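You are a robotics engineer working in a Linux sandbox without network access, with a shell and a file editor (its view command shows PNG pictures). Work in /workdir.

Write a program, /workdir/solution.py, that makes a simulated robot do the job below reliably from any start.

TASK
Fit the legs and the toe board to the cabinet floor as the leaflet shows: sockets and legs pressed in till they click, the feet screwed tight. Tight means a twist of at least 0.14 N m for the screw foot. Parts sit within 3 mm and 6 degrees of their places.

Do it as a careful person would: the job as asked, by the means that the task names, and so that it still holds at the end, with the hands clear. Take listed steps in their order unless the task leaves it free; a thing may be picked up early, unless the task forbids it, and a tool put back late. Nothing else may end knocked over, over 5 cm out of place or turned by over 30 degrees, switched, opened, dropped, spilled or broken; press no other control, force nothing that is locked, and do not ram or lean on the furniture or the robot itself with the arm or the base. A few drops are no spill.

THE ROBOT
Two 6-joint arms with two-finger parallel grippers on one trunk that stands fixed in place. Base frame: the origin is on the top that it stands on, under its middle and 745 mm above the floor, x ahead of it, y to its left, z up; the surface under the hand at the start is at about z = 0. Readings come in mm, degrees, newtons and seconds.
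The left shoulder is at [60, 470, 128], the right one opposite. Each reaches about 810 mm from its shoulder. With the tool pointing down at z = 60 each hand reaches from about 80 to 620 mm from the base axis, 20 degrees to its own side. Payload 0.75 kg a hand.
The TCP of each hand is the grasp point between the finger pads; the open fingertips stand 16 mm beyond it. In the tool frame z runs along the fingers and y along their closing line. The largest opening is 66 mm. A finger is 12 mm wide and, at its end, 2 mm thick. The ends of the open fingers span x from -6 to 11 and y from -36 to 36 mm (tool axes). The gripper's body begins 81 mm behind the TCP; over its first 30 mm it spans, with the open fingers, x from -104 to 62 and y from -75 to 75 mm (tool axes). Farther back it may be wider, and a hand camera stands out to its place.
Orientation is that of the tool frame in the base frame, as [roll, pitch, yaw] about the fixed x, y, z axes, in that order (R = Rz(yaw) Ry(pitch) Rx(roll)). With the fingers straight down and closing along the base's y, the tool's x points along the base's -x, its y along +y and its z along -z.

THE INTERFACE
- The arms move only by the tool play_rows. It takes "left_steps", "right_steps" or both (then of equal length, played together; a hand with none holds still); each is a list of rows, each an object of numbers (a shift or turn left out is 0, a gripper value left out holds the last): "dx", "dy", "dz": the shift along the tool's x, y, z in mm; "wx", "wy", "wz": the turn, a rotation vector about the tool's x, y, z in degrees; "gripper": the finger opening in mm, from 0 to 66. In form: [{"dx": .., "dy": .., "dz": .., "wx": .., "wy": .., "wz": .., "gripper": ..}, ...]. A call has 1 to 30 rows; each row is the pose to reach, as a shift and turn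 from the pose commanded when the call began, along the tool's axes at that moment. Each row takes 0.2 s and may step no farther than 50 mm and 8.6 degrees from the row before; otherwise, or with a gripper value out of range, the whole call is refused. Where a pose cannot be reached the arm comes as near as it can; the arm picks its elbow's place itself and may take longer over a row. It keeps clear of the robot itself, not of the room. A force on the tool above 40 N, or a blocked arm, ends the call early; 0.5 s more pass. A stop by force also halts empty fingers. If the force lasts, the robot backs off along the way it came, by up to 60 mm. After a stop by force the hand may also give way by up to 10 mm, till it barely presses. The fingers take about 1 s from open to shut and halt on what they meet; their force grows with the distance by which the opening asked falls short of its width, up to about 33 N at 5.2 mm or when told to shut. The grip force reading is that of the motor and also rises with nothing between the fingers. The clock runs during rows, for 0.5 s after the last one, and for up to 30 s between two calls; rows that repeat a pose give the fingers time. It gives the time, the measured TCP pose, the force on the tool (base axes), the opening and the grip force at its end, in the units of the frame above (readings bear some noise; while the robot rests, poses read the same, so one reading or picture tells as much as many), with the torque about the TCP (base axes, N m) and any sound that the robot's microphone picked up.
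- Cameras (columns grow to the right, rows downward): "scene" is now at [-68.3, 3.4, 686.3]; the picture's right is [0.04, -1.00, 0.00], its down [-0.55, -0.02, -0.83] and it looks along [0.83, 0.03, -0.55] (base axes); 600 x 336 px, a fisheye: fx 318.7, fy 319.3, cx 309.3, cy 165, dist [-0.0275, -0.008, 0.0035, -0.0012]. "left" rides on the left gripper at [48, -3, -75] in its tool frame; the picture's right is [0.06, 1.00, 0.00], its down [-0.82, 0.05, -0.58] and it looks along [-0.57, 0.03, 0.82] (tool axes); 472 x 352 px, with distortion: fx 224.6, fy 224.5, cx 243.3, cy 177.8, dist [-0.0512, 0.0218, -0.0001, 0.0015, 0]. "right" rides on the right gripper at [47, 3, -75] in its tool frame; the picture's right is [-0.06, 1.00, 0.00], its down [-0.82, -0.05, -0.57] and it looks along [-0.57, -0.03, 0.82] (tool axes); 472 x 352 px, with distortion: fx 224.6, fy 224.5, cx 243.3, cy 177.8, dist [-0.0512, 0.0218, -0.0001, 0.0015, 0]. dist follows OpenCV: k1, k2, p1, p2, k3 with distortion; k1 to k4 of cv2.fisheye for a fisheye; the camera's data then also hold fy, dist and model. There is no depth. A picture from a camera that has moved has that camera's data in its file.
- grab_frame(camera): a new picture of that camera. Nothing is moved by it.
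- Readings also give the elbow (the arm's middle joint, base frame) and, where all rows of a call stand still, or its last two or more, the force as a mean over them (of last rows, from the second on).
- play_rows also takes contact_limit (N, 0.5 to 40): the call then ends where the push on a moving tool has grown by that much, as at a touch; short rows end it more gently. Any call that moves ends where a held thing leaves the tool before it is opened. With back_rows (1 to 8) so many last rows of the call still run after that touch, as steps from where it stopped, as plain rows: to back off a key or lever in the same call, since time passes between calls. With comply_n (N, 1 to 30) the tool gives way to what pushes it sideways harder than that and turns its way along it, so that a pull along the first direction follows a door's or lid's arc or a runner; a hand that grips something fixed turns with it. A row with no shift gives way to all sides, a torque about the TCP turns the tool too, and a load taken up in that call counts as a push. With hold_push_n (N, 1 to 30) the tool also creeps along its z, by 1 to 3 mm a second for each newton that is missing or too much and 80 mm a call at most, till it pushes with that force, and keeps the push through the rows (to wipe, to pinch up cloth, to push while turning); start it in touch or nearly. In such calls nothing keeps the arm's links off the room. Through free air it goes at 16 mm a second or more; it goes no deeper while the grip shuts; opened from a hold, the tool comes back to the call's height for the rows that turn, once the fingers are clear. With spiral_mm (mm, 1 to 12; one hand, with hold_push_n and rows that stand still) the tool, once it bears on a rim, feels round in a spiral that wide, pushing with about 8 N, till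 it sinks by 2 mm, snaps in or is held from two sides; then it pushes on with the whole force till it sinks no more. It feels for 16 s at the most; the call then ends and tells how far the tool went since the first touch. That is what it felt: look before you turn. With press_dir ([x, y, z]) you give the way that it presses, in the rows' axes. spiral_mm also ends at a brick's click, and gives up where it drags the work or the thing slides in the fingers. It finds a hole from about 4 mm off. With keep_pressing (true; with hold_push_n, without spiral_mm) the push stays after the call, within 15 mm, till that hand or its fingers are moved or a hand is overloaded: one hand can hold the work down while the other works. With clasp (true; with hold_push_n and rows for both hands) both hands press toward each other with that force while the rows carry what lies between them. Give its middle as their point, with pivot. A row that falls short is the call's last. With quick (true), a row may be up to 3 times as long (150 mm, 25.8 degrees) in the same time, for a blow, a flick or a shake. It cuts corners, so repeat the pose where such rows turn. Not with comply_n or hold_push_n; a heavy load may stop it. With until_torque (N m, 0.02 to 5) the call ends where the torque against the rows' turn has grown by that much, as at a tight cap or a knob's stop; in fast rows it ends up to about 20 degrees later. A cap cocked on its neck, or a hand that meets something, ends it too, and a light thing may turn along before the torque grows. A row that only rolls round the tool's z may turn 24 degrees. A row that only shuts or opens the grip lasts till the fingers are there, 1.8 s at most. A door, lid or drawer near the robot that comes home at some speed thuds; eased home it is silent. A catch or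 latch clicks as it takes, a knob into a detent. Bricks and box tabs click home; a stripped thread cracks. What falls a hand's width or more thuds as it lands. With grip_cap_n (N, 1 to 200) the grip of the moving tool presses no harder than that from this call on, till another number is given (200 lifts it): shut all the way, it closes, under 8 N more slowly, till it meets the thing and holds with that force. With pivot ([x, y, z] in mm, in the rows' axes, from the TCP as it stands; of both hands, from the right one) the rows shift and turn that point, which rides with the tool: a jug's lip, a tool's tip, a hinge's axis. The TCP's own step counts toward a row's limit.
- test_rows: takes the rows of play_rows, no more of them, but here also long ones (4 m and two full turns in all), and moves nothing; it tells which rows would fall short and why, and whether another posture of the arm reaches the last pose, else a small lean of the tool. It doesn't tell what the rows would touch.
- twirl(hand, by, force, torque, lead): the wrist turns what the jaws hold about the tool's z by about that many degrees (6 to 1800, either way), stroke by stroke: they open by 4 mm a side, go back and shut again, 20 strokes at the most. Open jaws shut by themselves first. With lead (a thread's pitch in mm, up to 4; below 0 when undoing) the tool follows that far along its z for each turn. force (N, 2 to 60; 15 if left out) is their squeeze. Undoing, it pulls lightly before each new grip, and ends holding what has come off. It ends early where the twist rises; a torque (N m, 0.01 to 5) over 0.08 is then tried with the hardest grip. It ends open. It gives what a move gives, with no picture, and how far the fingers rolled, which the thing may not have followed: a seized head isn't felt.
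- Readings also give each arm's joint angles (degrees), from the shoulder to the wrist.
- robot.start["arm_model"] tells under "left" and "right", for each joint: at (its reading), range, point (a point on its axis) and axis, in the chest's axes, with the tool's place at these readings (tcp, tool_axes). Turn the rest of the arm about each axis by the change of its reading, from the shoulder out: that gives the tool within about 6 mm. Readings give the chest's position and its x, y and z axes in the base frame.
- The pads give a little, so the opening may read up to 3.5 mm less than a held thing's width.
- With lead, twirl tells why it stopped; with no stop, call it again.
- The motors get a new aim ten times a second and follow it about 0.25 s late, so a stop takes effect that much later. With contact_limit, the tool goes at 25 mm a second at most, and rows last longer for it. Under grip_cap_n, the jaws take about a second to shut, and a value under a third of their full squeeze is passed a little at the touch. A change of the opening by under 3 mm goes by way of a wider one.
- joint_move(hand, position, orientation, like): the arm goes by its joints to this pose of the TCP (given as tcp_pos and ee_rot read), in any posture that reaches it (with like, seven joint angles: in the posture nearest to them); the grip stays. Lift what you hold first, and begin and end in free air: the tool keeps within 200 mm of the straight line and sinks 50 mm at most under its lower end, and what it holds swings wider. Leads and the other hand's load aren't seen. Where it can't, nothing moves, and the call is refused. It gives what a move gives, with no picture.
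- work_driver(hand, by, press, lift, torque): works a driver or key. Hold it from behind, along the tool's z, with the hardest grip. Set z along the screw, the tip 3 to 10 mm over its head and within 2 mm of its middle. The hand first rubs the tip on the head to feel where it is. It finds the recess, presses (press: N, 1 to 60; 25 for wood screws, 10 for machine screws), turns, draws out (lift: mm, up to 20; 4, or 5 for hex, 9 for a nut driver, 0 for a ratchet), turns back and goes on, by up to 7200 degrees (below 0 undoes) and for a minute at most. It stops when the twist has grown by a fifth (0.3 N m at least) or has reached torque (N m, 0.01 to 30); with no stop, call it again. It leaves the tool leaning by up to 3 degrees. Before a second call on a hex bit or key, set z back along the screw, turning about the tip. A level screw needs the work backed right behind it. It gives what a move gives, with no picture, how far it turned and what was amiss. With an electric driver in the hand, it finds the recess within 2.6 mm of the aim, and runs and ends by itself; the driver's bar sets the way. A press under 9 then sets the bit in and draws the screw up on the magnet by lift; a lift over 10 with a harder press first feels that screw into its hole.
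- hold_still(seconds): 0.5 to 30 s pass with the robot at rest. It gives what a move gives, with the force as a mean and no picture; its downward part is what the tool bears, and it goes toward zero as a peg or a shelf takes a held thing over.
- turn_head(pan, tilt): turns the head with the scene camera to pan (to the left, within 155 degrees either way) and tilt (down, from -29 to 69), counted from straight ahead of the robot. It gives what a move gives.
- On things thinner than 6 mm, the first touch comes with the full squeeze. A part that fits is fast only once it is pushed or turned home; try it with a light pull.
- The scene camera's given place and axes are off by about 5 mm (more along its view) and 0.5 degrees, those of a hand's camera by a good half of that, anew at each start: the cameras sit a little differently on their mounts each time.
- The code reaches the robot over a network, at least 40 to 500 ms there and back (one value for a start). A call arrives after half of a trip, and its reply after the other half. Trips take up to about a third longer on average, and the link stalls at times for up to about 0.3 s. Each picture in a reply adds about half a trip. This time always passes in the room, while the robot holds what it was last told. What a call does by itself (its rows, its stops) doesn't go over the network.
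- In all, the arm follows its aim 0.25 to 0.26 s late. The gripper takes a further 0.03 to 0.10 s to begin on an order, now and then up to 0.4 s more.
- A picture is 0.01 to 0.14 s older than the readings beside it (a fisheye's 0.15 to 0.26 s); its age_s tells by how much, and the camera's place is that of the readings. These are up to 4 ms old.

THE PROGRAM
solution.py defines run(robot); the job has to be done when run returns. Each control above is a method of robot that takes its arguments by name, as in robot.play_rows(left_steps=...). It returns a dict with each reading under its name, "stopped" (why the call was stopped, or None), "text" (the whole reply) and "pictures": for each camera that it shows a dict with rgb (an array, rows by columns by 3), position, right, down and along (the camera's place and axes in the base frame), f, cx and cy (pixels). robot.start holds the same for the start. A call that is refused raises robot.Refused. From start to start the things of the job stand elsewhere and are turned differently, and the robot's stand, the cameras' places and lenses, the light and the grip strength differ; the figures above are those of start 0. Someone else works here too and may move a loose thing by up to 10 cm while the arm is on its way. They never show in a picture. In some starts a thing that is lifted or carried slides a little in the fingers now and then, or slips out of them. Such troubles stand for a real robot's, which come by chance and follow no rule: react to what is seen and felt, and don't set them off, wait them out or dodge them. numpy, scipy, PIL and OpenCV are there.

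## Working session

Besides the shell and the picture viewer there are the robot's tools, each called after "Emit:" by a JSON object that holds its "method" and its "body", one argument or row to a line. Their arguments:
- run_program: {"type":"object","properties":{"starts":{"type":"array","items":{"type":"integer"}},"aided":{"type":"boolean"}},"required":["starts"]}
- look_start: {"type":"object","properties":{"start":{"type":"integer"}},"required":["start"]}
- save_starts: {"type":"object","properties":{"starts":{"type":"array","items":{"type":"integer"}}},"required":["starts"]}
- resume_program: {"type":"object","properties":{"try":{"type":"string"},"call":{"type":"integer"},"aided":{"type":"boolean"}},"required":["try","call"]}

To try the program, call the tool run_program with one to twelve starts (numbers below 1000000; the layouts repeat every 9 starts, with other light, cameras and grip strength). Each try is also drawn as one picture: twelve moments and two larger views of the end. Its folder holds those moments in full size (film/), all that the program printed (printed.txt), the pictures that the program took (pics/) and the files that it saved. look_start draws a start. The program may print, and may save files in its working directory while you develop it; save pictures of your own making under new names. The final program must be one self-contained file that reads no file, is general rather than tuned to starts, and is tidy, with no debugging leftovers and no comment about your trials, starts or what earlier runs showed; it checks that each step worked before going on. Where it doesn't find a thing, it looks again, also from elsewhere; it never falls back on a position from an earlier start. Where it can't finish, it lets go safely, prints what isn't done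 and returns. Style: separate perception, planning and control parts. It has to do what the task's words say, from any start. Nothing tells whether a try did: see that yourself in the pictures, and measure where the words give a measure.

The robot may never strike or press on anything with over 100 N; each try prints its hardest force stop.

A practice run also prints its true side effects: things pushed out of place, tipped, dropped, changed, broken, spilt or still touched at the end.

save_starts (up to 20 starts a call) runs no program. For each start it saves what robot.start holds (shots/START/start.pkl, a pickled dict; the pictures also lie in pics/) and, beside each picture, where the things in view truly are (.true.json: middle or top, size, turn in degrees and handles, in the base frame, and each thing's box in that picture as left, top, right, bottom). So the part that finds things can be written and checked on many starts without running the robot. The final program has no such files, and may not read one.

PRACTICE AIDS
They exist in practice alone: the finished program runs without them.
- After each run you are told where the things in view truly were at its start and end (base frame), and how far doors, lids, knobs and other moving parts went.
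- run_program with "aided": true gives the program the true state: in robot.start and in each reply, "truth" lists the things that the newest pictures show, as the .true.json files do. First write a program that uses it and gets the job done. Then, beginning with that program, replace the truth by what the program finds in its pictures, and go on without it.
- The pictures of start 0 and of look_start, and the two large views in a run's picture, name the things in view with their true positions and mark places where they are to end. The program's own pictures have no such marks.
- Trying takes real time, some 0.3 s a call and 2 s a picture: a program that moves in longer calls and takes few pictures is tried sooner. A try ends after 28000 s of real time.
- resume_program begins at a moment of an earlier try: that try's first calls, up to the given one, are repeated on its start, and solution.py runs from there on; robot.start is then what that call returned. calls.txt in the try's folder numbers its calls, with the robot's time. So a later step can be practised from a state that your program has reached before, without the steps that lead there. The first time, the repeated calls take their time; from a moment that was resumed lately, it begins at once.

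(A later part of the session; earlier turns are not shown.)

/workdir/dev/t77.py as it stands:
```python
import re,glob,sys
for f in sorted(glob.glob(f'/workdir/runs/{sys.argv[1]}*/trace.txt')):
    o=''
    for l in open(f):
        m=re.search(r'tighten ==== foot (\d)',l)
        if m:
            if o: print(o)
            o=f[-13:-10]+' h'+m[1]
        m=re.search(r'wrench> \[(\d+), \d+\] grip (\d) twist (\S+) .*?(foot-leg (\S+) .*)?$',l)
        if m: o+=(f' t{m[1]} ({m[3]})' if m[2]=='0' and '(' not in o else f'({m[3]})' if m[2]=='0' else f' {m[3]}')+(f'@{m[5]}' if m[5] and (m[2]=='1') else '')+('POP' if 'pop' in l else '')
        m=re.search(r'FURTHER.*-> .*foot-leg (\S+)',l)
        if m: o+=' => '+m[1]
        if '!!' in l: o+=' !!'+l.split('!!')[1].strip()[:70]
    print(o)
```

Emit:
{"method": "run_program", "body": {
  "starts": [780,781,782,783,784,785,786,787,788,789,790,798]
}}

```text
start 780: the program ran to its end; ended at 1748 s after 821 calls; force stops 0; side effects: none; picture: runs/029_start780/film.png
truly, at the start (base frame, mm): toe clip middle [439.0, -150.0, 31.0], turned 90.0 degrees; toe clip middle [439.0, -235.0, 31.0], turned 90.0 degrees; short toe board middle [520.0, 435.0, 52.0], turned -180.0 degrees; leg socket middle [635.0, -150.0, 33.0], turned 90.0 degrees; cabinet leg middle [637.0, 280.0, 46.0], turned 90.0 degrees; screw foot middle [637.0, 358.0, 32.0], turned 90.0 degrees; leg socket middle [550.0, -150.0, 33.0], turned 90.0 degrees; cabinet leg middle [559.0, 280.0, 46.0], turned 90.0 degrees; screw foot middle [559.0, 358.0, 32.0], turned 90.0 degrees; leg socket middle [635.0, -235.0, 33.0], turned 90.0 degrees; cabinet leg middle [481.0, 280.0, 46.0], turned 90.0 degrees; screw foot middle [481.0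, 358.0, 32.0], turned 90.0 degrees; leg socket middle [550.0, -235.0, 33.0], turned 90.0 degrees; cabinet leg middle [403.0, 280.0, 46.0], turned 90.0 degrees; screw foot middle [403.0, 358.0, 32.0], turned 90.0 degrees
truly, at the end (base frame, mm): toe clip middle [459.0, 175.0, 49.0], turned 90.0 degrees; toe clip middle [458.0, -34.0, 49.0], turned 90.0 degrees; short toe board middle [431.0, 70.0, 73.0], turned 90.0 degrees; screw foot middle [605.0, -35.0, 102.0], turned -80.0 degrees; leg socket middle [605.0, -35.0, 38.0], turned -60.0 degrees; cabinet leg middle [605.0, -35.0, 68.0], turned -70.0 degrees; screw foot middle [605.0, 175.0, 102.0], turned -89.0 degrees; leg socket middle [605.0, 175.0, 38.0], turned 15.0 degrees; cabinet leg middle [605.0, 175.0, 68.0], turned -49.0 degrees; screw foot middle [475.0, 175.0, 102.0], turned -107.0 degrees; screw foot middle [475.0, -35.0, 102.0], turned -82.0 degrees; legs leaflet middle [182.0, 182.0, 133.0], turned 88.0 degrees
done: sockets, legs, clips, feet and toe board are fitted
cpu 44 time 1748.2 calls 821

start 781: the program ran to its end; ended at 1620 s after 751 calls; force stops 0; side effects: none; picture: runs/029_start781/film.png
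truly, at the start (base frame, mm): toe clip middle [439.0, -150.0, 31.0], turned 90.0 degrees; toe clip middle [439.0, -235.0, 31.0], turned 90.0 degrees; short toe board middle [520.0, 435.0, 52.0], turned 180.0 degrees; leg socket middle [635.0, -150.0, 33.0], turned 90.0 degrees; cabinet leg middle [637.0, 280.0, 46.0], turned 90.0 degrees; screw foot middle [637.0, 358.0, 32.0], turned 90.0 degrees; leg socket middle [550.0, -150.0, 33.0], turned 90.0 degrees; cabinet leg middle [559.0, 280.0, 46.0], turned 90.0 degrees; screw foot middle [559.0, 358.0, 32.0], turned 90.0 degrees; leg socket middle [635.0, -235.0, 33.0], turned 90.0 degrees; cabinet leg middle [481.0, 280.0, 46.0], turned 90.0 degrees; screw foot middle [481.0, 358.0, 32.0], turned 90.0 degrees; leg socket middle [550.0, -235.0, 33.0], turned 90.0 degrees; cabinet leg middle [403.0, 280.0, 46.0], turned 90.0 degrees; screw foot middle [403.0, 358.0, 32.0], turned 90.0 degrees; legs leaflet middle [173.0, 137.0, 133.0], turned 91.0 degrees
truly, at the end (base frame, mm): toe clip middle [458.0, 175.0, 49.0], turned 90.0 degrees; toe clip middle [458.0, -35.0, 49.0], turned 90.0 degrees; short toe board middle [430.0, 70.0, 73.0], turned 90.0 degrees; leg socket middle [605.0, -34.0, 38.0], turned -8.0 degrees; cabinet leg middle [475.0, -35.0, 68.0], turned -68.0 degrees; screw foot middle [475.0, -35.0, 102.0], turned -98.0 degrees; cabinet leg middle [604.0, 176.0, 68.0], turned -29.0 degrees; screw foot middle [604.0, 176.0, 102.0], turned -80.0 degrees; cabinet leg middle [474.0, 175.0, 68.0], turned -46.0 degrees; screw foot middle [474.0, 175.0, 102.0], turned -106.0 degrees; leg socket middle [604.0, 176.0, 38.0], turned 3.0 degrees; cabinet leg middle [605.0, -34.0, 68.0], turned -131.0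 degrees; screw foot middle [605.0, -34.0, 102.0], turned -91.0 degrees
done: sockets, legs, clips, feet and toe board are fitted
cpu 36 time 1619.9 calls 751

start 782: the program ran to its end; ended at 1794 s after 840 calls; force stops 0; side effects: none; picture: runs/029_start782/film.png
truly, at the start (base frame, mm): toe clip middle [439.0, -150.0, 31.0], turned 90.0 degrees; toe clip middle [439.0, -235.0, 31.0], turned 90.0 degrees; short toe board middle [520.0, 435.0, 52.0], turned 180.0 degrees; leg socket middle [635.0, -150.0, 33.0], turned 90.0 degrees; cabinet leg middle [637.0, 280.0, 46.0], turned 90.0 degrees; screw foot middle [637.0, 358.0, 32.0], turned 90.0 degrees; leg socket middle [550.0, -150.0, 33.0], turned 90.0 degrees; cabinet leg middle [559.0, 280.0, 46.0], turned 90.0 degrees; screw foot middle [559.0, 358.0, 32.0], turned 90.0 degrees; leg socket middle [635.0, -235.0, 33.0], turned 90.0 degrees; cabinet leg middle [481.0, 280.0, 46.0], turned 90.0 degrees; screw foot middle [481.0, 358.0, 32.0], turned 90.0 degrees; leg socket middle [550.0, -235.0, 33.0], turned 90.0 degrees; cabinet leg middle [403.0, 280.0, 46.0], turned 90.0 degrees; screw foot middle [403.0, 358.0, 32.0], turned 90.0 degrees; legs leaflet middle [171.0, 172.0, 133.0], turned 90.0 degrees
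truly, at the end (base frame, mm): toe clip middle [458.0, 175.0, 49.0], turned 90.0 degrees; toe clip middle [459.0, -36.0, 49.0], turned 90.0 degrees; short toe board middle [431.0, 69.0, 73.0], turned 90.0 degrees; leg socket middle [604.0, -36.0, 38.0], turned -12.0 degrees; cabinet leg middle [474.0, -36.0, 68.0], turned -39.0 degrees; screw foot middle [474.0, -36.0, 102.0], turned -138.0 degrees; cabinet leg middle [604.0, 174.0, 68.0], turned -48.0 degrees; screw foot middle [604.0, -36.0, 102.0], turned 139.0 degrees; leg socket middle [604.0, 174.0, 38.0], turned -3.0 degrees; cabinet leg middle [474.0, 174.0, 68.0], turned -36.0 degrees; screw foot middle [604.0, 174.0, 102.0], turned -78.0 degrees; cabinet leg middle [604.0, -36.0, 68.0], turned -151.0 degrees; screw foot middle [474.0, 174.0, 102.0], turned -106.0 degrees
trouble: the left arm cannot reach [605. -31. 125.]
done: sockets, legs, clips, feet and toe board are fitted
cpu 41 time 1793.9 calls 840

start 783: the program ran to its end; ended at 2012 s after 779 calls; force stops 0; side effects: none; picture: runs/029_start783/film.png
truly, at the start (base frame, mm): toe clip middle [439.0, -150.0, 31.0], turned 90.0 degrees; toe clip middle [439.0, -235.0, 31.0], turned 90.0 degrees; short toe board middle [520.0, 435.0, 52.0], turned -180.0 degrees; leg socket middle [635.0, -150.0, 33.0], turned 90.0 degrees; cabinet leg middle [637.0, 280.0, 46.0], turned 90.0 degrees; screw foot middle [637.0, 358.0, 32.0], turned 90.0 degrees; leg socket middle [550.0, -150.0, 33.0], turned 90.0 degrees; cabinet leg middle [559.0, 280.0, 46.0], turned 90.0 degrees; screw foot middle [559.0, 358.0, 32.0], turned 90.0 degrees; leg socket middle [635.0, -235.0, 33.0], turned 90.0 degrees; cabinet leg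 middle [481.0, 280.0, 46.0], turned 90.0 degrees; screw foot middle [481.0, 358.0, 32.0], turned 90.0 degrees; leg socket middle [550.0, -235.0, 33.0], turned 90.0 degrees; cabinet leg middle [403.0, 280.0, 46.0], turned 90.0 degrees; screw foot middle [403.0, 358.0, 32.0], turned 90.0 degrees; legs leaflet middle [174.0, 25.0, 133.0], turned 90.0 degrees
truly, at the end (base frame, mm): toe clip middle [459.0, 176.0, 49.0], turned 90.0 degrees; toe clip middle [459.0, -34.0, 49.0], turned 90.0 degrees; short toe board middle [431.0, 71.0, 73.0], turned 90.0 degrees; leg socket middle [605.0, -35.0, 38.0], turned -9.0 degrees; cabinet leg middle [475.0, -34.0, 68.0], turned -68.0 degrees; screw foot middle [475.0, -34.0, 102.0], turned -97.0 degrees; leg socket middle [606.0, 175.0, 38.0], turned 24.0 degrees; screw foot middle [606.0, 175.0, 102.0], turned -78.0 degrees; cabinet leg middle [606.0, 175.0, 68.0], turned -28.0 degrees; screw foot middle [476.0, 176.0, 102.0], turned -86.0 degrees; cabinet leg middle [605.0, -34.0, 68.0], turned -137.0 degrees; screw foot middle [605.0, -34.0, 102.0], turned -97.0 degrees
done: sockets, legs, clips, feet and toe board are fitted
cpu 38 time 2011.3 calls 779

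start 784: the program ran to its end; ended at 1721 s after 806 calls; force stops 0; side effects: none; picture: runs/029_start784/film.png
truly, at the start (base frame, mm): toe clip middle [439.0, -150.0, 31.0], turned 90.0 degrees; toe clip middle [439.0, -235.0, 31.0], turned 90.0 degrees; short toe board middle [520.0, 435.0, 52.0], turned 180.0 degrees; leg socket middle [635.0, -150.0, 33.0], turned 90.0 degrees; cabinet leg middle [637.0, 280.0, 46.0], turned 90.0 degrees; screw foot middle [637.0, 358.0, 32.0], turned 90.0 degrees; leg socket middle [550.0, -150.0, 33.0], turned 90.0 degrees; cabinet leg middle [559.0, 280.0, 46.0], turned 90.0 degrees; screw foot middle [559.0, 358.0, 32.0], turned 90.0 degrees; leg socket middle [635.0, -235.0, 33.0], turned 90.0 degrees; cabinet leg middle [481.0, 280.0, 46.0], turned 90.0 degrees; screw foot middle [481.0, 358.0, 32.0], turned 90.0 degrees; leg socket middle [550.0, -235.0, 33.0], turned 90.0 degrees; cabinet leg middle [403.0, 280.0, 46.0], turned 90.0 degrees; screw foot middle [403.0, 358.0, 32.0], turned 90.0 degrees; legs leaflet middle [176.0, 58.0, 133.0], turned 93.0 degrees
truly, at the end (base frame, mm): toe clip middle [460.0, 175.0, 49.0], turned 90.0 degrees; toe clip middle [460.0, -35.0, 49.0], turned 90.0 degrees; short toe board middle [432.0, 68.0, 73.0], turned 90.0 degrees; leg socket middle [605.0, -35.0, 38.0], turned -20.0 degrees; cabinet leg middle [475.0, -35.0, 68.0], turned -47.0 degrees; screw foot middle [475.0, -35.0, 102.0], turned -93.0 degrees; cabinet leg middle [606.0, 175.0, 68.0], turned -41.0 degrees; screw foot middle [606.0, 175.0, 102.0], turned -81.0 degrees; cabinet leg middle [476.0, 175.0, 68.0], turned -45.0 degrees; screw foot middle [476.0, 175.0, 102.0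], turned -95.0 degrees; leg socket middle [606.0, 175.0, 38.0], turned -10.0 degrees; cabinet leg middle [605.0, -35.0, 68.0], turned -148.0 degrees; screw foot middle [605.0, -35.0, 102.0], turned -97.0 degrees
done: sockets, legs, clips, feet and toe board are fitted
cpu 40 time 1720.5 calls 806

start 785: the program ran to its end; ended at 1748 s after 793 calls; force stops 0; side effects: none; picture: runs/029_start785/film.png
truly, at the start (base frame, mm): toe clip middle [439.0, -150.0, 31.0], turned 90.0 degrees; toe clip middle [439.0, -235.0, 31.0], turned 90.0 degrees; short toe board middle [520.0, 435.0, 52.0], turned 180.0 degrees; leg socket middle [635.0, -150.0, 33.0], turned 90.0 degrees; cabinet leg middle [637.0, 280.0, 46.0], turned 90.0 degrees; screw foot middle [637.0, 358.0, 32.0], turned 90.0 degrees; leg socket middle [550.0, -150.0, 33.0], turned 90.0 degrees; cabinet leg middle [559.0, 280.0, 46.0], turned 90.0 degrees; screw foot middle [559.0, 358.0, 32.0], turned 90.0 degrees; leg socket middle [635.0, -235.0, 33.0], turned 90.0 degrees; cabinet leg middle [481.0, 280.0, 46.0], turned 90.0 degrees; screw foot middle [481.0, 358.0, 32.0], turned 90.0 degrees; leg socket middle [550.0, -235.0, 33.0], turned 90.0 degrees; cabinet leg middle [403.0, 280.0, 46.0], turned 90.0 degrees; screw foot middle [403.0, 358.0, 32.0], turned 90.0 degrees; legs leaflet middle [177.0, 20.0, 133.0], turned 89.0 degrees
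truly, at the end (base frame, mm): toe clip middle [458.0, 176.0, 49.0], turned 90.0 degrees; toe clip middle [459.0, -34.0, 49.0], turned 90.0 degrees; short toe board middle [431.0, 68.0, 73.0], turned 90.0 degrees; cabinet leg middle [474.0, -34.0, 68.0], turned -78.0 degrees; screw foot middle [474.0, -34.0, 102.0], turned -99.0 degrees; leg socket middle [604.0, 176.0, 38.0], turned 9.0 degrees; cabinet leg middle [604.0, 176.0, 68.0], turned -39.0 degrees; screw foot middle [604.0, 176.0, 102.0], turned -80.0 degrees; leg socket middle [604.0, -34.0, 38.0], turned -35.0 degrees; cabinet leg middle [474.0, 176.0, 68.0], turned -17.0 degrees; screw foot middle [474.0, 176.0, 102.0], turned -88.0 degrees; cabinet leg middle [604.0, -34.0, 68.0], turned -133.0 degrees; screw foot middle [604.0, -34.0, 102.0], turned -103.0 degrees
done: sockets, legs, clips, feet and toe board are fitted
cpu 39 time 1748.0 calls 793

start 786: the program ran to its end; ended at 1576 s after 722 calls; force stops 0; side effects: none; picture: runs/029_start786/film.png
truly, at the start (base frame, mm): toe clip middle [439.0, -150.0, 31.0], turned 90.0 degrees; toe clip middle [439.0, -235.0, 31.0], turned 90.0 degrees; short toe board middle [520.0, 435.0, 52.0], turned 180.0 degrees; leg socket middle [635.0, -150.0, 33.0], turned 90.0 degrees; cabinet leg middle [637.0, 280.0, 46.0], turned 90.0 degrees; screw foot middle [637.0, 358.0, 32.0], turned 90.0 degrees; leg socket middle [550.0, -150.0, 33.0], turned 90.0 degrees; cabinet leg middle [559.0, 280.0, 46.0], turned 90.0 degrees; screw foot middle [559.0, 358.0, 32.0], turned 90.0 degrees; leg socket middle [635.0, -235.0, 33.0], turned 90.0 degrees; cabinet leg middle [481.0, 280.0, 46.0], turned 90.0 degrees; screw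 foot middle [481.0, 358.0, 32.0], turned 90.0 degrees; leg socket middle [550.0, -235.0, 33.0], turned 90.0 degrees; cabinet leg middle [403.0, 280.0, 46.0], turned 90.0 degrees; screw foot middle [403.0, 358.0, 32.0], turned 90.0 degrees; legs leaflet middle [176.0, -11.0, 133.0], turned 89.0 degrees
truly, at the end (base frame, mm): toe clip middle [460.0, 176.0, 49.0], turned 90.0 degrees; toe clip middle [460.0, -34.0, 49.0], turned 87.0 degrees; short toe board middle [520.0, 435.0, 52.0], turned 180.0 degrees; leg socket middle [605.0, -35.0, 38.0], turned -57.0 degrees; cabinet leg middle [475.0, -34.0, 68.0], turned -70.0 degrees; screw foot middle [475.0, -34.0, 102.0], turned -100.0 degrees; cabinet leg middle [475.0, 176.0, 68.0], turned 98.0 degrees; leg socket middle [475.0, -34.0, 38.0], turned -8.0 degrees; screw foot middle [475.0, 176.0, 102.0], turned 55.0 degrees; leg socket middle [475.0, 176.0, 38.0], turned 116.0 degrees; cabinet leg middle [605.0, -35.0, 68.0], turned -139.0 degrees; screw foot middle [605.0, -35.0, 102.0], turned -97.0 degrees; cabinet floor panel middle [520.0, 71.0, 21.0], turned 90.0 degrees; legs jig board middle [520.0, 70.0, 21.0], turned 90.0 degrees; legs leaflet middle [176.0, -11.0, 133.0], turned 89.0 degrees
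trouble: the left arm cannot reach [593. -30. 143.]
rker.screw(self.scene.fitted[kind, hole], self.scene.seat(kind, hole))
    ~~~~~~~~~~~~~~~~~^^^^^^^^^^^^^^^^^^^^^^^^^^^^^^^^^^^^^^^^^^^^^^^^^^^^^^^^^^^^
  File "solution.py", line 2299, in g
    try: r = f(s, *a, **k)
             ~^^^^^^^^^^^^
  File "solution.py", line 2103, in screw
    tight = self.tighten(arm, centre, min(left, last_bit))
  File "solution.py", line 2078, in tighten
    slack = np.mean([self.wrench(arm, path, False) for _ in range(2)])
                     ~~~~~~~~~~~^^^^^^^^^^^^^^^^^^
  File "solution.py", line 2306, in g
    text = after(s, r, *a, **k)
  File "solution.py", line 2341, in stroke_after
    o = f"{[round(math.degrees(math.acos(-T[2, 2]))) for T in arm.chain.tool(path[[0, -1]])]} grip {int(gripping)} twist {r:.2f} miss {(apply(arm.T, PAD) - centre).round(1)} {arm.sounds}"
                               ~~~~~~~~~^^^^^^^^^^
ValueError: math domain error

cpu 33 time 1575.7 calls 722

start 787: the program ran to its end; ended at 1978 s after 891 calls; force stops 0; side effects: none; picture: runs/029_start787/film.png
truly, at the start (base frame, mm): toe clip middle [439.0, -150.0, 31.0], turned 90.0 degrees; toe clip middle [439.0, -235.0, 31.0], turned 90.0 degrees; short toe board middle [520.0, 435.0, 52.0], turned 180.0 degrees; leg socket middle [635.0, -150.0, 33.0], turned 90.0 degrees; cabinet leg middle [637.0, 280.0, 46.0], turned 90.0 degrees; screw foot middle [637.0, 358.0, 32.0], turned 90.0 degrees; leg socket middle [550.0, -150.0, 33.0], turned 90.0 degrees; cabinet leg middle [559.0, 280.0, 46.0], turned 90.0 degrees; screw foot middle [559.0, 358.0, 32.0], turned 90.0 degrees; leg socket middle [635.0, -235.0, 33.0], turned 90.0 degrees; cabinet leg middle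 [481.0, 280.0, 46.0], turned 90.0 degrees; screw foot middle [481.0, 358.0, 32.0], turned 90.0 degrees; leg socket middle [550.0, -235.0, 33.0], turned 90.0 degrees; cabinet leg middle [403.0, 280.0, 46.0], turned 90.0 degrees; screw foot middle [403.0, 358.0, 32.0], turned 90.0 degrees; legs leaflet middle [179.0, 61.0, 133.0], turned 88.0 degrees
truly, at the end (base frame, mm): toe clip middle [459.0, 175.0, 49.0], turned 90.0 degrees; toe clip middle [460.0, -35.0, 49.0], turned 90.0 degrees; short toe board middle [432.0, 67.0, 73.0], turned 90.0 degrees; leg socket middle [605.0, -36.0, 38.0], turned -11.0 degrees; cabinet leg middle [476.0, 175.0, 68.0], turned -37.0 degrees; screw foot middle [475.0, -35.0, 102.0], turned -91.0 degrees; cabinet leg middle [475.0, -35.0, 68.0], turned -61.0 degrees; screw foot middle [605.0, -36.0, 102.0], turned -169.0 degrees; cabinet leg middle [606.0, 174.0, 68.0], turned -40.0 degrees; screw foot middle [606.0, 174.0, 102.0], turned -70.0 degrees; leg socket middle [606.0, 174.0, 38.0], turned -24.0 degrees; cabinet leg middle [605.0, -36.0, 68.0], turned -139.0 degrees; screw foot middle [476.0, 175.0, 102.0], turned -85.0 degrees
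trouble: the left arm stopped in row 8 (left hand): the held thing left the tool; the commanded pose is now the measured one
trouble: the left arm stopped in row 5 (left hand): the held thing left the tool; the commanded pose is now the measured one
trouble: the right arm stopped in row 4 (right hand): the held thing left the tool; the commanded pose is now the measured one
done: sockets, legs, clips, feet and toe board are fitted
cpu 76 time 1978.4 calls 891

start 788: the program ran to its end; ended at 1936 s after 792 calls; force stops 0; side effects: none; picture: runs/029_start788/film.png
truly, at the start (base frame, mm): toe clip middle [439.0, -150.0, 31.0], turned 90.0 degrees; toe clip middle [439.0, -235.0, 31.0], turned 90.0 degrees; short toe board middle [520.0, 435.0, 52.0], turned 180.0 degrees; leg socket middle [635.0, -150.0, 33.0], turned 90.0 degrees; cabinet leg middle [637.0, 280.0, 46.0], turned 90.0 degrees; screw foot middle [637.0, 358.0, 32.0], turned 90.0 degrees; leg socket middle [550.0, -150.0, 33.0], turned 90.0 degrees; cabinet leg middle [559.0, 280.0, 46.0], turned 90.0 degrees; screw foot middle [559.0, 358.0, 32.0], turned 90.0 degrees; leg socket middle [635.0, -235.0, 33.0], turned 90.0 degrees; cabinet leg middle [481.0, 280.0, 46.0], turned 90.0 degrees; screw foot middle [481.0, 358.0, 32.0], turned 90.0 degrees; leg socket middle [550.0, -235.0, 33.0], turned 90.0 degrees; cabinet leg middle [403.0, 280.0, 46.0], turned 90.0 degrees; screw foot middle [403.0, 358.0, 32.0], turned 90.0 degrees
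truly, at the end (base frame, mm): toe clip middle [460.0, 175.0, 49.0], turned 90.0 degrees; toe clip middle [460.0, -35.0, 49.0], turned 90.0 degrees; short toe board middle [432.0, 69.0, 73.0], turned 90.0 degrees; leg socket middle [606.0, 175.0, 38.0], turned 26.0 degrees; cabinet leg middle [606.0, -35.0, 68.0], turned 4.0 degrees; screw foot middle [476.0, -35.0, 102.0], turned -95.0 degrees; leg socket middle [606.0, -35.0, 38.0], turned -54.0 degrees; cabinet leg middle [476.0, -35.0, 68.0], turned -86.0 degrees; screw foot middle [606.0, 175.0, 102.0], turned -65.0 degrees; cabinet leg middle [606.0, 175.0, 68.0], turned -35.0 degrees; screw foot middle [476.0, 175.0, 102.0], turned -107.0 degrees; cabinet leg middle [476.0, 175.0, 68.0], turned -68.0 degrees; screw foot middle [606.0, -35.0, 102.0], turned -104.0 degrees
done: sockets, legs, clips, feet and toe board are fitted
cpu 40 time 1935.7 calls 792

start 789: the program ran to its end; ended at 1864 s after 826 calls; force stops 0; side effects: none; picture: runs/029_start789/film.png
truly, at the start (base frame, mm): toe clip middle [439.0, -150.0, 31.0], turned 90.0 degrees; toe clip middle [439.0, -235.0, 31.0], turned 90.0 degrees; short toe board middle [520.0, 435.0, 52.0], turned -180.0 degrees; leg socket middle [635.0, -150.0, 33.0], turned 90.0 degrees; cabinet leg middle [637.0, 280.0, 46.0], turned 90.0 degrees; screw foot middle [637.0, 358.0, 32.0], turned 90.0 degrees; leg socket middle [550.0, -150.0, 33.0], turned 90.0 degrees; cabinet leg middle [559.0, 280.0, 46.0], turned 90.0 degrees; screw foot middle [559.0, 358.0, 32.0], turned 90.0 degrees; leg socket middle [635.0, -235.0, 33.0], turned 90.0 degrees; cabinet leg middle [481.0, 280.0, 46.0], turned 90.0 degrees; screw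 foot middle [481.0, 358.0, 32.0], turned 90.0 degrees; leg socket middle [550.0, -235.0, 33.0], turned 90.0 degrees; cabinet leg middle [403.0, 280.0, 46.0], turned 90.0 degrees; screw foot middle [403.0, 358.0, 32.0], turned 90.0 degrees
truly, at the end (base frame, mm): toe clip middle [459.0, 175.0, 49.0], turned 90.0 degrees; toe clip middle [460.0, -34.0, 49.0], turned 90.0 degrees; short toe board middle [432.0, 70.0, 73.0], turned 90.0 degrees; leg socket middle [606.0, 176.0, 38.0], turned -6.0 degrees; cabinet leg middle [476.0, -34.0, 68.0], turned -63.0 degrees; screw foot middle [606.0, -34.0, 102.0], turned -87.0 degrees; leg socket middle [606.0, -34.0, 38.0], turned -57.0 degrees; cabinet leg middle [606.0, -34.0, 68.0], turned -47.0 degrees; screw foot middle [606.0, 176.0, 102.0], turned -95.0 degrees; cabinet leg middle [606.0, 176.0, 68.0], turned -64.0 degrees; screw foot middle [476.0, 176.0, 102.0], turned -109.0 degrees; cabinet leg middle [476.0, 176.0, 68.0], turned -29.0 degrees; screw foot middle [476.0, -34.0, 102.0], turned -82.0 degrees
done: sockets, legs, clips, feet and toe board are fitted
cpu 44 time 1864.4 calls 826

start 790: the program ran to its end; ended at 1948 s after 787 calls; force stops 0; side effects: none; picture: runs/029_start790/film.png
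truly, at the start (base frame, mm): toe clip middle [439.0, -150.0, 31.0], turned 90.0 degrees; toe clip middle [439.0, -235.0, 31.0], turned 90.0 degrees; short toe board middle [520.0, 435.0, 52.0], turned 180.0 degrees; leg socket middle [635.0, -150.0, 33.0], turned 90.0 degrees; cabinet leg middle [637.0, 280.0, 46.0], turned 90.0 degrees; screw foot middle [637.0, 358.0, 32.0], turned 90.0 degrees; leg socket middle [550.0, -150.0, 33.0], turned 90.0 degrees; cabinet leg middle [559.0, 280.0, 46.0], turned 90.0 degrees; screw foot middle [559.0, 358.0, 32.0], turned 90.0 degrees; leg socket middle [635.0, -235.0, 33.0], turned 90.0 degrees; cabinet leg middle [481.0, 280.0, 46.0], turned 90.0 degrees; screw foot middle [481.0, 358.0, 32.0], turned 90.0 degrees; leg socket middle [550.0, -235.0, 33.0], turned 90.0 degrees; cabinet leg middle [403.0, 280.0, 46.0], turned 90.0 degrees; screw foot middle [403.0, 358.0, 32.0], turned 90.0 degrees
truly, at the end (base frame, mm): toe clip middle [459.0, 175.0, 49.0], turned 90.0 degrees; toe clip middle [459.0, -35.0, 49.0], turned 90.0 degrees; short toe board middle [431.0, 68.0, 73.0], turned 90.0 degrees; leg socket middle [605.0, -35.0, 38.0], turned -85.0 degrees; cabinet leg middle [475.0, -35.0, 68.0], turned -68.0 degrees; screw foot middle [475.0, -35.0, 102.0], turned -98.0 degrees; screw foot middle [605.0, -35.0, 102.0], turned 178.0 degrees; cabinet leg middle [605.0, 175.0, 68.0], turned -29.0 degrees; screw foot middle [605.0, 175.0, 102.0], turned -80.0 degrees; leg socket middle [605.0, 175.0, 38.0], turned 23.0 degrees; cabinet leg middle [605.0, -35.0, 68.0], turned -172.0 degrees; screw foot middle [475.0, 175.0, 102.0], turned -106.0 degrees
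done: sockets, legs, clips, feet and toe board are fitted
cpu 40 time 1948.0 calls 787

start 798: the program ran to its end; ended at 1907 s after 878 calls; force stops 0; side effects: none; picture: runs/029_start798/film.png
truly, at the start (base frame, mm): toe clip middle [439.0, -150.0, 31.0], turned 90.0 degrees; toe clip middle [439.0, -235.0, 31.0], turned 90.0 degrees; short toe board middle [520.0, 435.0, 52.0], turned -180.0 degrees; leg socket middle [635.0, -150.0, 33.0], turned 90.0 degrees; cabinet leg middle [637.0, 280.0, 46.0], turned 90.0 degrees; screw foot middle [637.0, 358.0, 32.0], turned 90.0 degrees; leg socket middle [550.0, -150.0, 33.0], turned 90.0 degrees; cabinet leg middle [559.0, 280.0, 46.0], turned 90.0 degrees; screw foot middle [559.0, 358.0, 32.0], turned 90.0 degrees; leg socket middle [635.0, -235.0, 33.0], turned 90.0 degrees; cabinet leg middle [481.0, 280.0, 46.0], turned 90.0 degrees; screw foot middle [481.0, 358.0, 32.0], turned 90.0 degrees; leg socket middle [550.0, -235.0, 33.0], turned 90.0 degrees; cabinet leg middle [403.0, 280.0, 46.0], turned 90.0 degrees; screw foot middle [403.0, 358.0, 32.0], turned 90.0 degrees
truly, at the end (base frame, mm): toe clip middle [460.0, 173.0, 49.0], turned 91.0 degrees; toe clip middle [461.0, -36.0, 49.0], turned 91.0 degrees; short toe board middle [433.0, 68.0, 73.0], turned 90.0 degrees; cabinet leg middle [606.0, -36.0, 68.0], turned -32.0 degrees; screw foot middle [606.0, -36.0, 102.0], turned -63.0 degrees; leg socket middle [606.0, -36.0, 38.0], turned -42.0 degrees; screw foot middle [606.0, 174.0, 102.0], turned -77.0 degrees; leg socket middle [606.0, 174.0, 38.0], turned 1.0 degrees; cabinet leg middle [606.0, 174.0, 68.0], turned -46.0 degrees; screw foot middle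 [476.0, 174.0, 102.0], turned -87.0 degrees; cabinet leg middle [476.0, 174.0, 68.0], turned -27.0 degrees; screw foot middle [476.0, -36.0, 102.0], turned -80.0 degrees
done: sockets, legs, clips, feet and toe board are fitted
cpu 46 time 1906.6 calls 878
```

```bash
cd /workdir; for s in 780 781 782 783 784 785 787 788 789 790 798; do echo "== $s"; awk '/fit ==== board/,0' runs/029_start$s/trace.txt | grep -E "regard>|reseat|slide_in>|!!" | grep -E "board|!!" | cut -c1-150; done; python3 dev/t77.py 029
```

```text
== 780
 792  1701   slide_in> board [430.8  72.   44.7] lean [ 0.3 -0.4] yaw -0.1
 807  1722  regard> board [428.3  68.   33.6] lean [ 0.9 -0.2] yaw -0.1 0.80 
 807  1722  reseat board [428.3  68.   33.6] lean [ 0.9 -0.2] yaw -0.1
 820  1743  regard> board [429.4  70.   32.3] lean [1.1 0.4] yaw -0.3 0.82 
== 781
 733  1589   slide_in> board [432.1  70.2  48.4] lean [-0.1  0.1] yaw 0.2
 750  1615  regard> board [428.8  70.8  32.3] lean [0.9 0.4] yaw -0.2 0.80 
== 782
 824  1764   slide_in> board [431.   70.1  44.8] lean [-0.  -0.1] yaw -0.1
 839  1789  regard> board [429.6  69.8  32.3] lean [1.  0.6] yaw 0.1 0.65 
== 783
 763  1977   slide_in> board [429.6  71.9  43.3] lean [ 0.6 -0.5] yaw 0.1
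 778  2005  regard> board [429.3  70.8  32.2] lean [0.8 0.2] yaw -0.1 0.88 
== 784
 774  1667   slide_in> board [429.7  69.3  42.7] lean [ 0.5 -0.4] yaw 0.3
 789  1691  regard> board [430.3  68.5  32.8] lean [0.3 0.2] yaw -0.3 0.83 
 789  1691  reseat board [430.3  68.5  32.8] lean [0.3 0.2] yaw -0.3
 805  1716  regard> board [430.7  69.3  32.6] lean [0.4 0.2] yaw 0.1 0.85 
== 785
 777  1718   slide_in> board [431.8  70.3  45.3] lean [ 0.  -0.1] yaw -0.1
 792  1743  regard> board [430.4  69.1  32.5] lean [0.9 0.4] yaw -0.1 0.88 
== 787
 875  1946   slide_in> board [431.8  70.2  46.2] lean [ 0.  -0.1] yaw -0.2
 890  1973  regard> board [430.2  68.6  32.3] lean [1.  0.7] yaw -0.1 0.56 
== 788
 760  1871   slide_in> board [430.5  71.6  43.8] lean [ 0.4 -0.4] yaw -0.0
 775  1898  regard> board [429.3  67.2  32.1] lean [0.6 0.1] yaw 0.1 0.84 
 775  1898  reseat board [429.3  67.2  32.1] lean [0.6 0.1] yaw 0.1
 791  1930  regard> board [429.3  70.3  32.4] lean [0.6 0.4] yaw -0.3 0.85 
== 789
 810  1835   slide_in> board [430.1  70.8  42.8] lean [ 0.3 -0.5] yaw -0.2
 825  1859  regard> board [429.1  70.2  32.4] lean [0.9 0.4] yaw 0.0 0.60 
== 790
 759  1890   slide_in> board [428.8  70.4  41.9] lean [ 0.7 -0.5] yaw -0.1
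 774  1918  regard> board [429.7  67.4  32. ] lean [0.9 0.3] yaw 0.2 0.75 
 774  1918  reseat board [429.7  67.4  32. ] lean [0.9 0.3] yaw 0.2
 786  1942  regard> board [429.7  69.3  31.3] lean [1.  0.3] yaw 0.0 0.75 
== 798
 822  1806   slide_in> board [431.6  71.5  42.1] lean [ 0.2 -0.4] yaw -0.1
 837  1831  regard> board [428.6  73.8  33.2] lean [ 0.3 -1. ] yaw 0.6 0.66 
 837  1831  reseat board [428.6  73.8  33.2] lean [ 0.3 -1. ] yaw 0.6
 850  1854  regard> board [429.2  75.1  31.8] lean [0.9 0.3] yaw 0.5 0.71 
 850  1854  reseat board [429.2  75.1  31.8] lean [0.9 0.3] yaw 0.5
 863  1877  regard> board [429.6  71.9  31.6] lean [1.  0.7] yaw 0.1 0.65 
 863  1877  reseat board [429.6  71.9  31.6] lean [1.  0.7] yaw 0.1
 877  1901  regard> board [430.4  70.2  31.3] lean [1.  0.8] yaw -0.1 0.69 
780 h3 t37 (0.16)(0.13) 0.03 0.35 0.21 0.34 0.33
780 h1 t11 (0.06)(0.05) 0.26 0.24 0.27 0.31 0.23
780 h2 t20 (0.03)(-0.05) 0.30 0.24 0.20 0.22 0.26
780 h0 t0 (0.01)(0.01) 0.27 0.28 0.30 0.22 0.28
781 h3 t39 (-0.04)(0.10) 0.30 0.30 0.28 0.34 0.26
781 h1 t13 (0.05)(-0.01) 0.27 0.22 0.27 0.25 0.28
781 h2 t19 (0.03)(0.01) 0.27 0.25 0.25 0.23 0.26
781 h0 t0 (0.02)(-0.02) 0.31 0.23 0.29 0.26 0.26
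782 h3 !!put_in Trouble the left arm cannot reach [605. -31. 125.]
782 h3 t40 (0.15)(0.13) 0.40 0.34 0.08 0.32 0.30
782 h1 t14 (0.03)(-0.03) 0.31 0.23 0.28 0.30 0.32
782 h2 t18 (0.01)(0.05) 0.23 0.24 0.26 0.34 0.32
782 h0 t0 (-0.01)(0.03) 0.29 0.27 0.27 0.25 0.25
783 h3 t40 (0.17)(-0.07) 0.31 0.26 0.09 0.30 0.32
783 h1 t14 (0.05)(0.03) 0.26 0.30 0.23 0.27 0.24
783 h2 t19 (0.04)(0.03) 0.28 0.27 0.22 0.21 0.24
783 h0 t0 (0.02)(0.05) 0.32 0.30 0.32 0.29 0.32
784 h3 t39 (0.13)(0.16) 0.02 0.35 0.32 0.32 0.33
784 h1 t13 (0.05)(0.01) 0.29 0.28 0.32 0.25 0.27
784 h2 t18 (0.05)(-0.00) 0.20 0.22 0.21 0.21 0.21
784 h0 t0 (-0.01)(0.02) 0.23 0.31 0.28 0.25 0.23
785 h3 t42 (0.18)(-0.11) 0.44 0.37 0.38 0.35 0.36
785 h1 t16 (0.08)(0.04) 0.25 0.33 0.30 0.26 0.32
785 h2 t20 (0.07)(0.05) 0.34 0.24 0.30 0.33 0.31
785 h0 t0 (0.02)(0.03) 0.23 0.26 0.26 0.30 0.23
786 h3 !!put_in Trouble the left arm cannot reach [593. -30. 143.]
786 h3 t39 (0.11)(0.09) 0.34 0.37 0.32 0.31 0.38
786 h1 t14 (0.01)(0.02) 0.27 0.28 0.29 0.30 0.29
786 h2 t19 (-0.01)(0.03) 0.19 0.29 0.30 0.28 0.23
786 h0
 !!put_in Trouble the left arm stopped in row 8 (left hand): the held thi !!fit Trouble the left arm stopped in row 5 (left hand): the held thing  !!fit Trouble the right arm stopped in row 4 (right hand): the held thin
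787 h3 t40 (0.02)(0.15) 0.33 0.30 0.36 0.37 0.34
787 h1 t14 (0.04)(0.03) 0.23 0.25 0.26 0.28 0.29
787 h2 t21 (0.05)(0.05) 0.26 0.36 0.25 0.19 0.21
787 h0 t0 (0.01)(-0.01) 0.28 0.22 0.26 0.27 0.25
788 h3 t41 (0.15)(0.14) 0.30 0.38 0.38 0.35 0.38
788 h1 t15 (0.02)(0.04) 0.31 0.30 0.27 0.30 0.27
788 h2 t16 (-0.03)(-0.07) 0.28 0.27 0.19 0.23 0.32
788 h0 t0 (0.02)(0.03) 0.30 0.25 0.24 0.25 0.28
789 h3 t36 (-0.06)(0.12) 0.06 0.19 0.19 0.16 0.14
789 h1 t12 (0.03)(0.02) 0.23 0.31 0.24 0.20 0.24
789 h2 t19 (0.04)(0.06) 0.33 0.31 0.29 0.23 0.30
789 h0 t0 (0.03)(0.01) 0.28 0.29 0.26 0.25 0.32
790 h3 t40 (0.10)(-0.00) 0.30 0.27 0.28 0.01 0.29 0.26
790 h1 t14 (0.04)(-0.01) 0.22 0.24 0.25 0.27 0.24
790 h2 t19 (0.04)(0.04) 0.25 0.29 0.24 0.29 0.29
790 h0 t0 (0.01)(0.00) 0.32 0.29 0.28 0.24 0.29
798 h3 t37 (0.15)(-0.07) 0.29 0.33 0.37 0.15 0.28
798 h1 t12 (0.04)(0.04) 0.25 0.23 0.27 0.33 0.23
798 h2 t20 (0.02)(0.06) 0.28 0.24 0.31 0.22 0.25
798 h0 t0 (0.01)(-0.01) 0.25 0.26 0.24 0.25 0.33
```

```bash
cd /workdir; grep -n "board" src/d_kit.py src/g_plan.py src/b_shapes.py src/e_search.py | cut -c1-200; grep -n "def viewpoints" -A32 src/g_plan.py; grep -n "def misplacement" -A10 src/g_plan.py;  grep -n "def lined_up" -A14 src/g_plan.py; tail -8 runs/029_start785/trace.txt | cut -c1-220; ls runs/029_start785/ | tail -50 | tr '\n' ' '
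```

```text
src/d_kit.py:27:    "board": Shape(Block((-6, -BOARD_LENGTH / 2, 0), (6, BOARD_LENGTH / 2, BOARD_HEIGHT), "white")),
src/g_plan.py:45:    "board": Handling(62, 40, 40, 18, SOCKET_HEIGHT + CHANNEL_FLOOR, CHANNEL_LIP - CHANNEL_FLOOR, 0, "clip"),
src/g_plan.py:50:PLACES = {"socket": (2, 0, 3, 1), "leg": (3, 1, 2, 0), "clip": NEAR_HOLES, "foot": (3, 1, 2, 0), "board": (0,)}
src/g_plan.py:98:        holes = NEAR_HOLES if kind == "board" else [hole]
src/g_plan.py:103:        if kind == "board":
src/g_plan.py:127:    return math.hypot(x, y / 8 if part.kind == "board" else y) < 7 and z < HANDLING[part.kind].entry - 2 and lean_of(part.T) < 0.3
src/g_plan.py:164:    count = 36 if kind in ROUND else 2 if kind == "board" else 1
src/g_plan.py:177:    azimuths = {"clip": [a + b for a in (0, 180) for b in range(-40, 41, 10)], "board": [90]}.get(kind, [0])
src/g_plan.py:287:        for rest in [(0, 0), *RESTS[part.kind][1:]] if lying and part.kind != "board" else [(0, 0)]:
src/g_plan.py:325:        if move.cost > (1e9 if model.kind == "board" else self.REGRASP + 1.5):
src/e_search.py:16:    "board": [(0, 0), (90, 0)],
src/e_search.py:20:YAWS = {"board": range(0, 180, 10), "easel": range(-40, 41, 10)}
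365:    def viewpoints(self, points, subject=None, idle=()):
366-        """Hands and tool poses that show the points to a hand camera: the best first, each from another side."""
367-        middle, others, found = points.mean(0), self.scene.things(subject), []
368-        tools = np.array([leaning(middle, azimuth, tilt) @ pose(PAD - np.array(place))
369-                          for place in ((5, 0, 85), (-15, 0, 140), (-70, 0, 150))
370-                          for tilt in np.radians([0, 16, 32, 48]) for azimuth in np.radians(np.arange(0, 360, 30))])
371-        for hand, camera in self.cameras.items():
372-            costs = effort(self.chains[hand], tools, OPEN, self.scene.things()) + (hand in idle)
373-            for cost, tool in zip(costs[np.isfinite(costs)], tools[np.isfinite(costs)]):
374-                eye = apply(tool, camera.T[:3, 3])
375-                distances = np.linalg.norm(points - eye, axis=1)
376-                shown = camera.shows(camera.project(apply(inverse(tool), points)), 12)
377-                shown &= cast(others, eye, unit(points - eye))[0] > distances - 3
378-                found.append((cost + 7 * (1 - shown.mean()) + distances.mean() / 120, unit(eye - middle), hand, tool))
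379-        chosen = []
380-        for _, side, hand, tool in sorted(found, key=lambda view: view[0]):
381-            if all(side @ other < 0.93 for other, _, _ in chosen):
382-                chosen.append((side, hand, tool))
383-        return [(hand, tool) for _, hand, tool in chosen]
384-
385-    def route(self, hand, start, goal, opening, things, load=(), lowest=0.0):
386-        """Joint readings from start to the tool pose goal: up by the shoulder as far as needed, across and down."""
387-        chain = self.chains[hand]
388-        ends = np.array([start, chain.solve(goal)])
389-        if not np.isfinite(ends).all():
390-            raise Trouble(f"the {hand} arm cannot reach {goal[:3, 3].round()}")
391-        places, routes = chain.tool(ends)[:, :3, 3], []
392-        for height in (0, 90, 110, 130, 150, 175, 200, 240, 290, 350):
393-            raised = ends.copy()
394-            raised[:, 1] -= np.maximum(max(height, lowest) - places[:, 2], 0) / np.hypot(*(places - chain.shoulder)[:, :2].T)
395-            path = np.vstack([start, spaced(chain, [start, *raised, ends[1]], 7)])
396-            room = clearance(*arm_balls(chain, path, opening, load), things)
397-            gone = 7 * np.arange(len(path))
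140:def misplacement(part, seat):
141-    """How far a part is off its seat: mm across the panel, along it and up, and degrees about the vertical."""
142-    point = part.shape.middle * UP
143-    x, y, z = apply(inverse(seat), apply(part.T, point)) - point
144-    return np.array([abs(x), abs(y), max(z, 0), math.degrees(abs(turn_to(part, seat)))])
145-
146-
147-def lined_up(target, hosts):
148-    """A part's pose at its seat, shifted to where the mouths of its hosts truly are."""
149-    if len(hosts) == 2:
150-        left, right = (apply(inverse(target), apply(host.T, (CHANNEL_X, 0, RING))) for host in hosts)
147:def lined_up(target, hosts):
148-    """A part's pose at its seat, shifted to where the mouths of its hosts truly are."""
149-    if len(hosts) == 2:
150-        left, right = (apply(inverse(target), apply(host.T, (CHANNEL_X, 0, RING))) for host in hosts)
151-        return target @ pose(((left[0] + right[0]) / 2, 0, 0), rot_z(math.atan((right[0] - left[0]) / (left[1] - right[1]))))
152-    for host in hosts:
153-        target = shifted(target, (apply(host.T, host.shape.high[2] * UP) - target[:3, 3]) * [1, 1, 0])
154-    return target
155-
156-
157-def leaning(point, azimuth, tilt):
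158-    """The tool's pose with its pads at a point, the fingers tilted from straight down toward an azimuth."""
159-    return pose(point, rot_z(azimuth) @ rot([0, -tilt, 0]) @ DOWNWARD) @ pose(-PAD)
160-
161-
 790  1740   look> l [-0.1  0.  -0.2  0.1 -0.1  0. ] sup 0.90/799 foot [475.  174.9 104.9] lean [0.2 0.3] 0.88/98 
 790  1740  regard> foot [475.  174.9 104.9] lean [0.2 0.3] 0.88 
 790  1740 align> ok
 790  1740 align ==== board 0
 790  1740  regard board [431.2  69.9  32.8] lean [0.4 0.4] yaw 0.3
 792  1743   look> l [ 0.1  0.   0.2 -0.  -0.   0. ] sup 0.83/1043 board [430.4  69.1  32.5] lean [0.9 0.4] yaw -0.1 0.88/209 
 792  1743  regard> board [430.4  69.1  32.5] lean [0.9 0.4] yaw -0.1 0.88 
 792  1743 align> ok
fit_0662.jpg fit_0664.jpg fit_0670.jpg fit_0680.jpg fit_0682.jpg fit_0746.jpg fit_0748.jpg fit_0750.jpg fit_0754.jpg fit_0763.jpg fit_0765.jpg fit_0768.jpg fit_0774.jpg fit_0782.jpg fit_0784.jpg fit_0786.jpg fit_0788.jpg fit_0790.jpg fit_0792.jpg log.pkl pics printed.txt solution.py state_121.pkl state_142.pkl state_160.pkl state_179.pkl state_198.pkl state_216.pkl state_250.pkl state_268.pkl state_288.pkl state_432.pkl state_448.pkl state_545.pkl state_562.pkl state_61.pkl state_662.pkl state_680.pkl state_746.pkl state_748.pkl state_765.pkl state_782.pkl state_784.pkl state_786.pkl state_788.pkl state_790.pkl state_792.pkl state_98.pkl trace.txt 
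```

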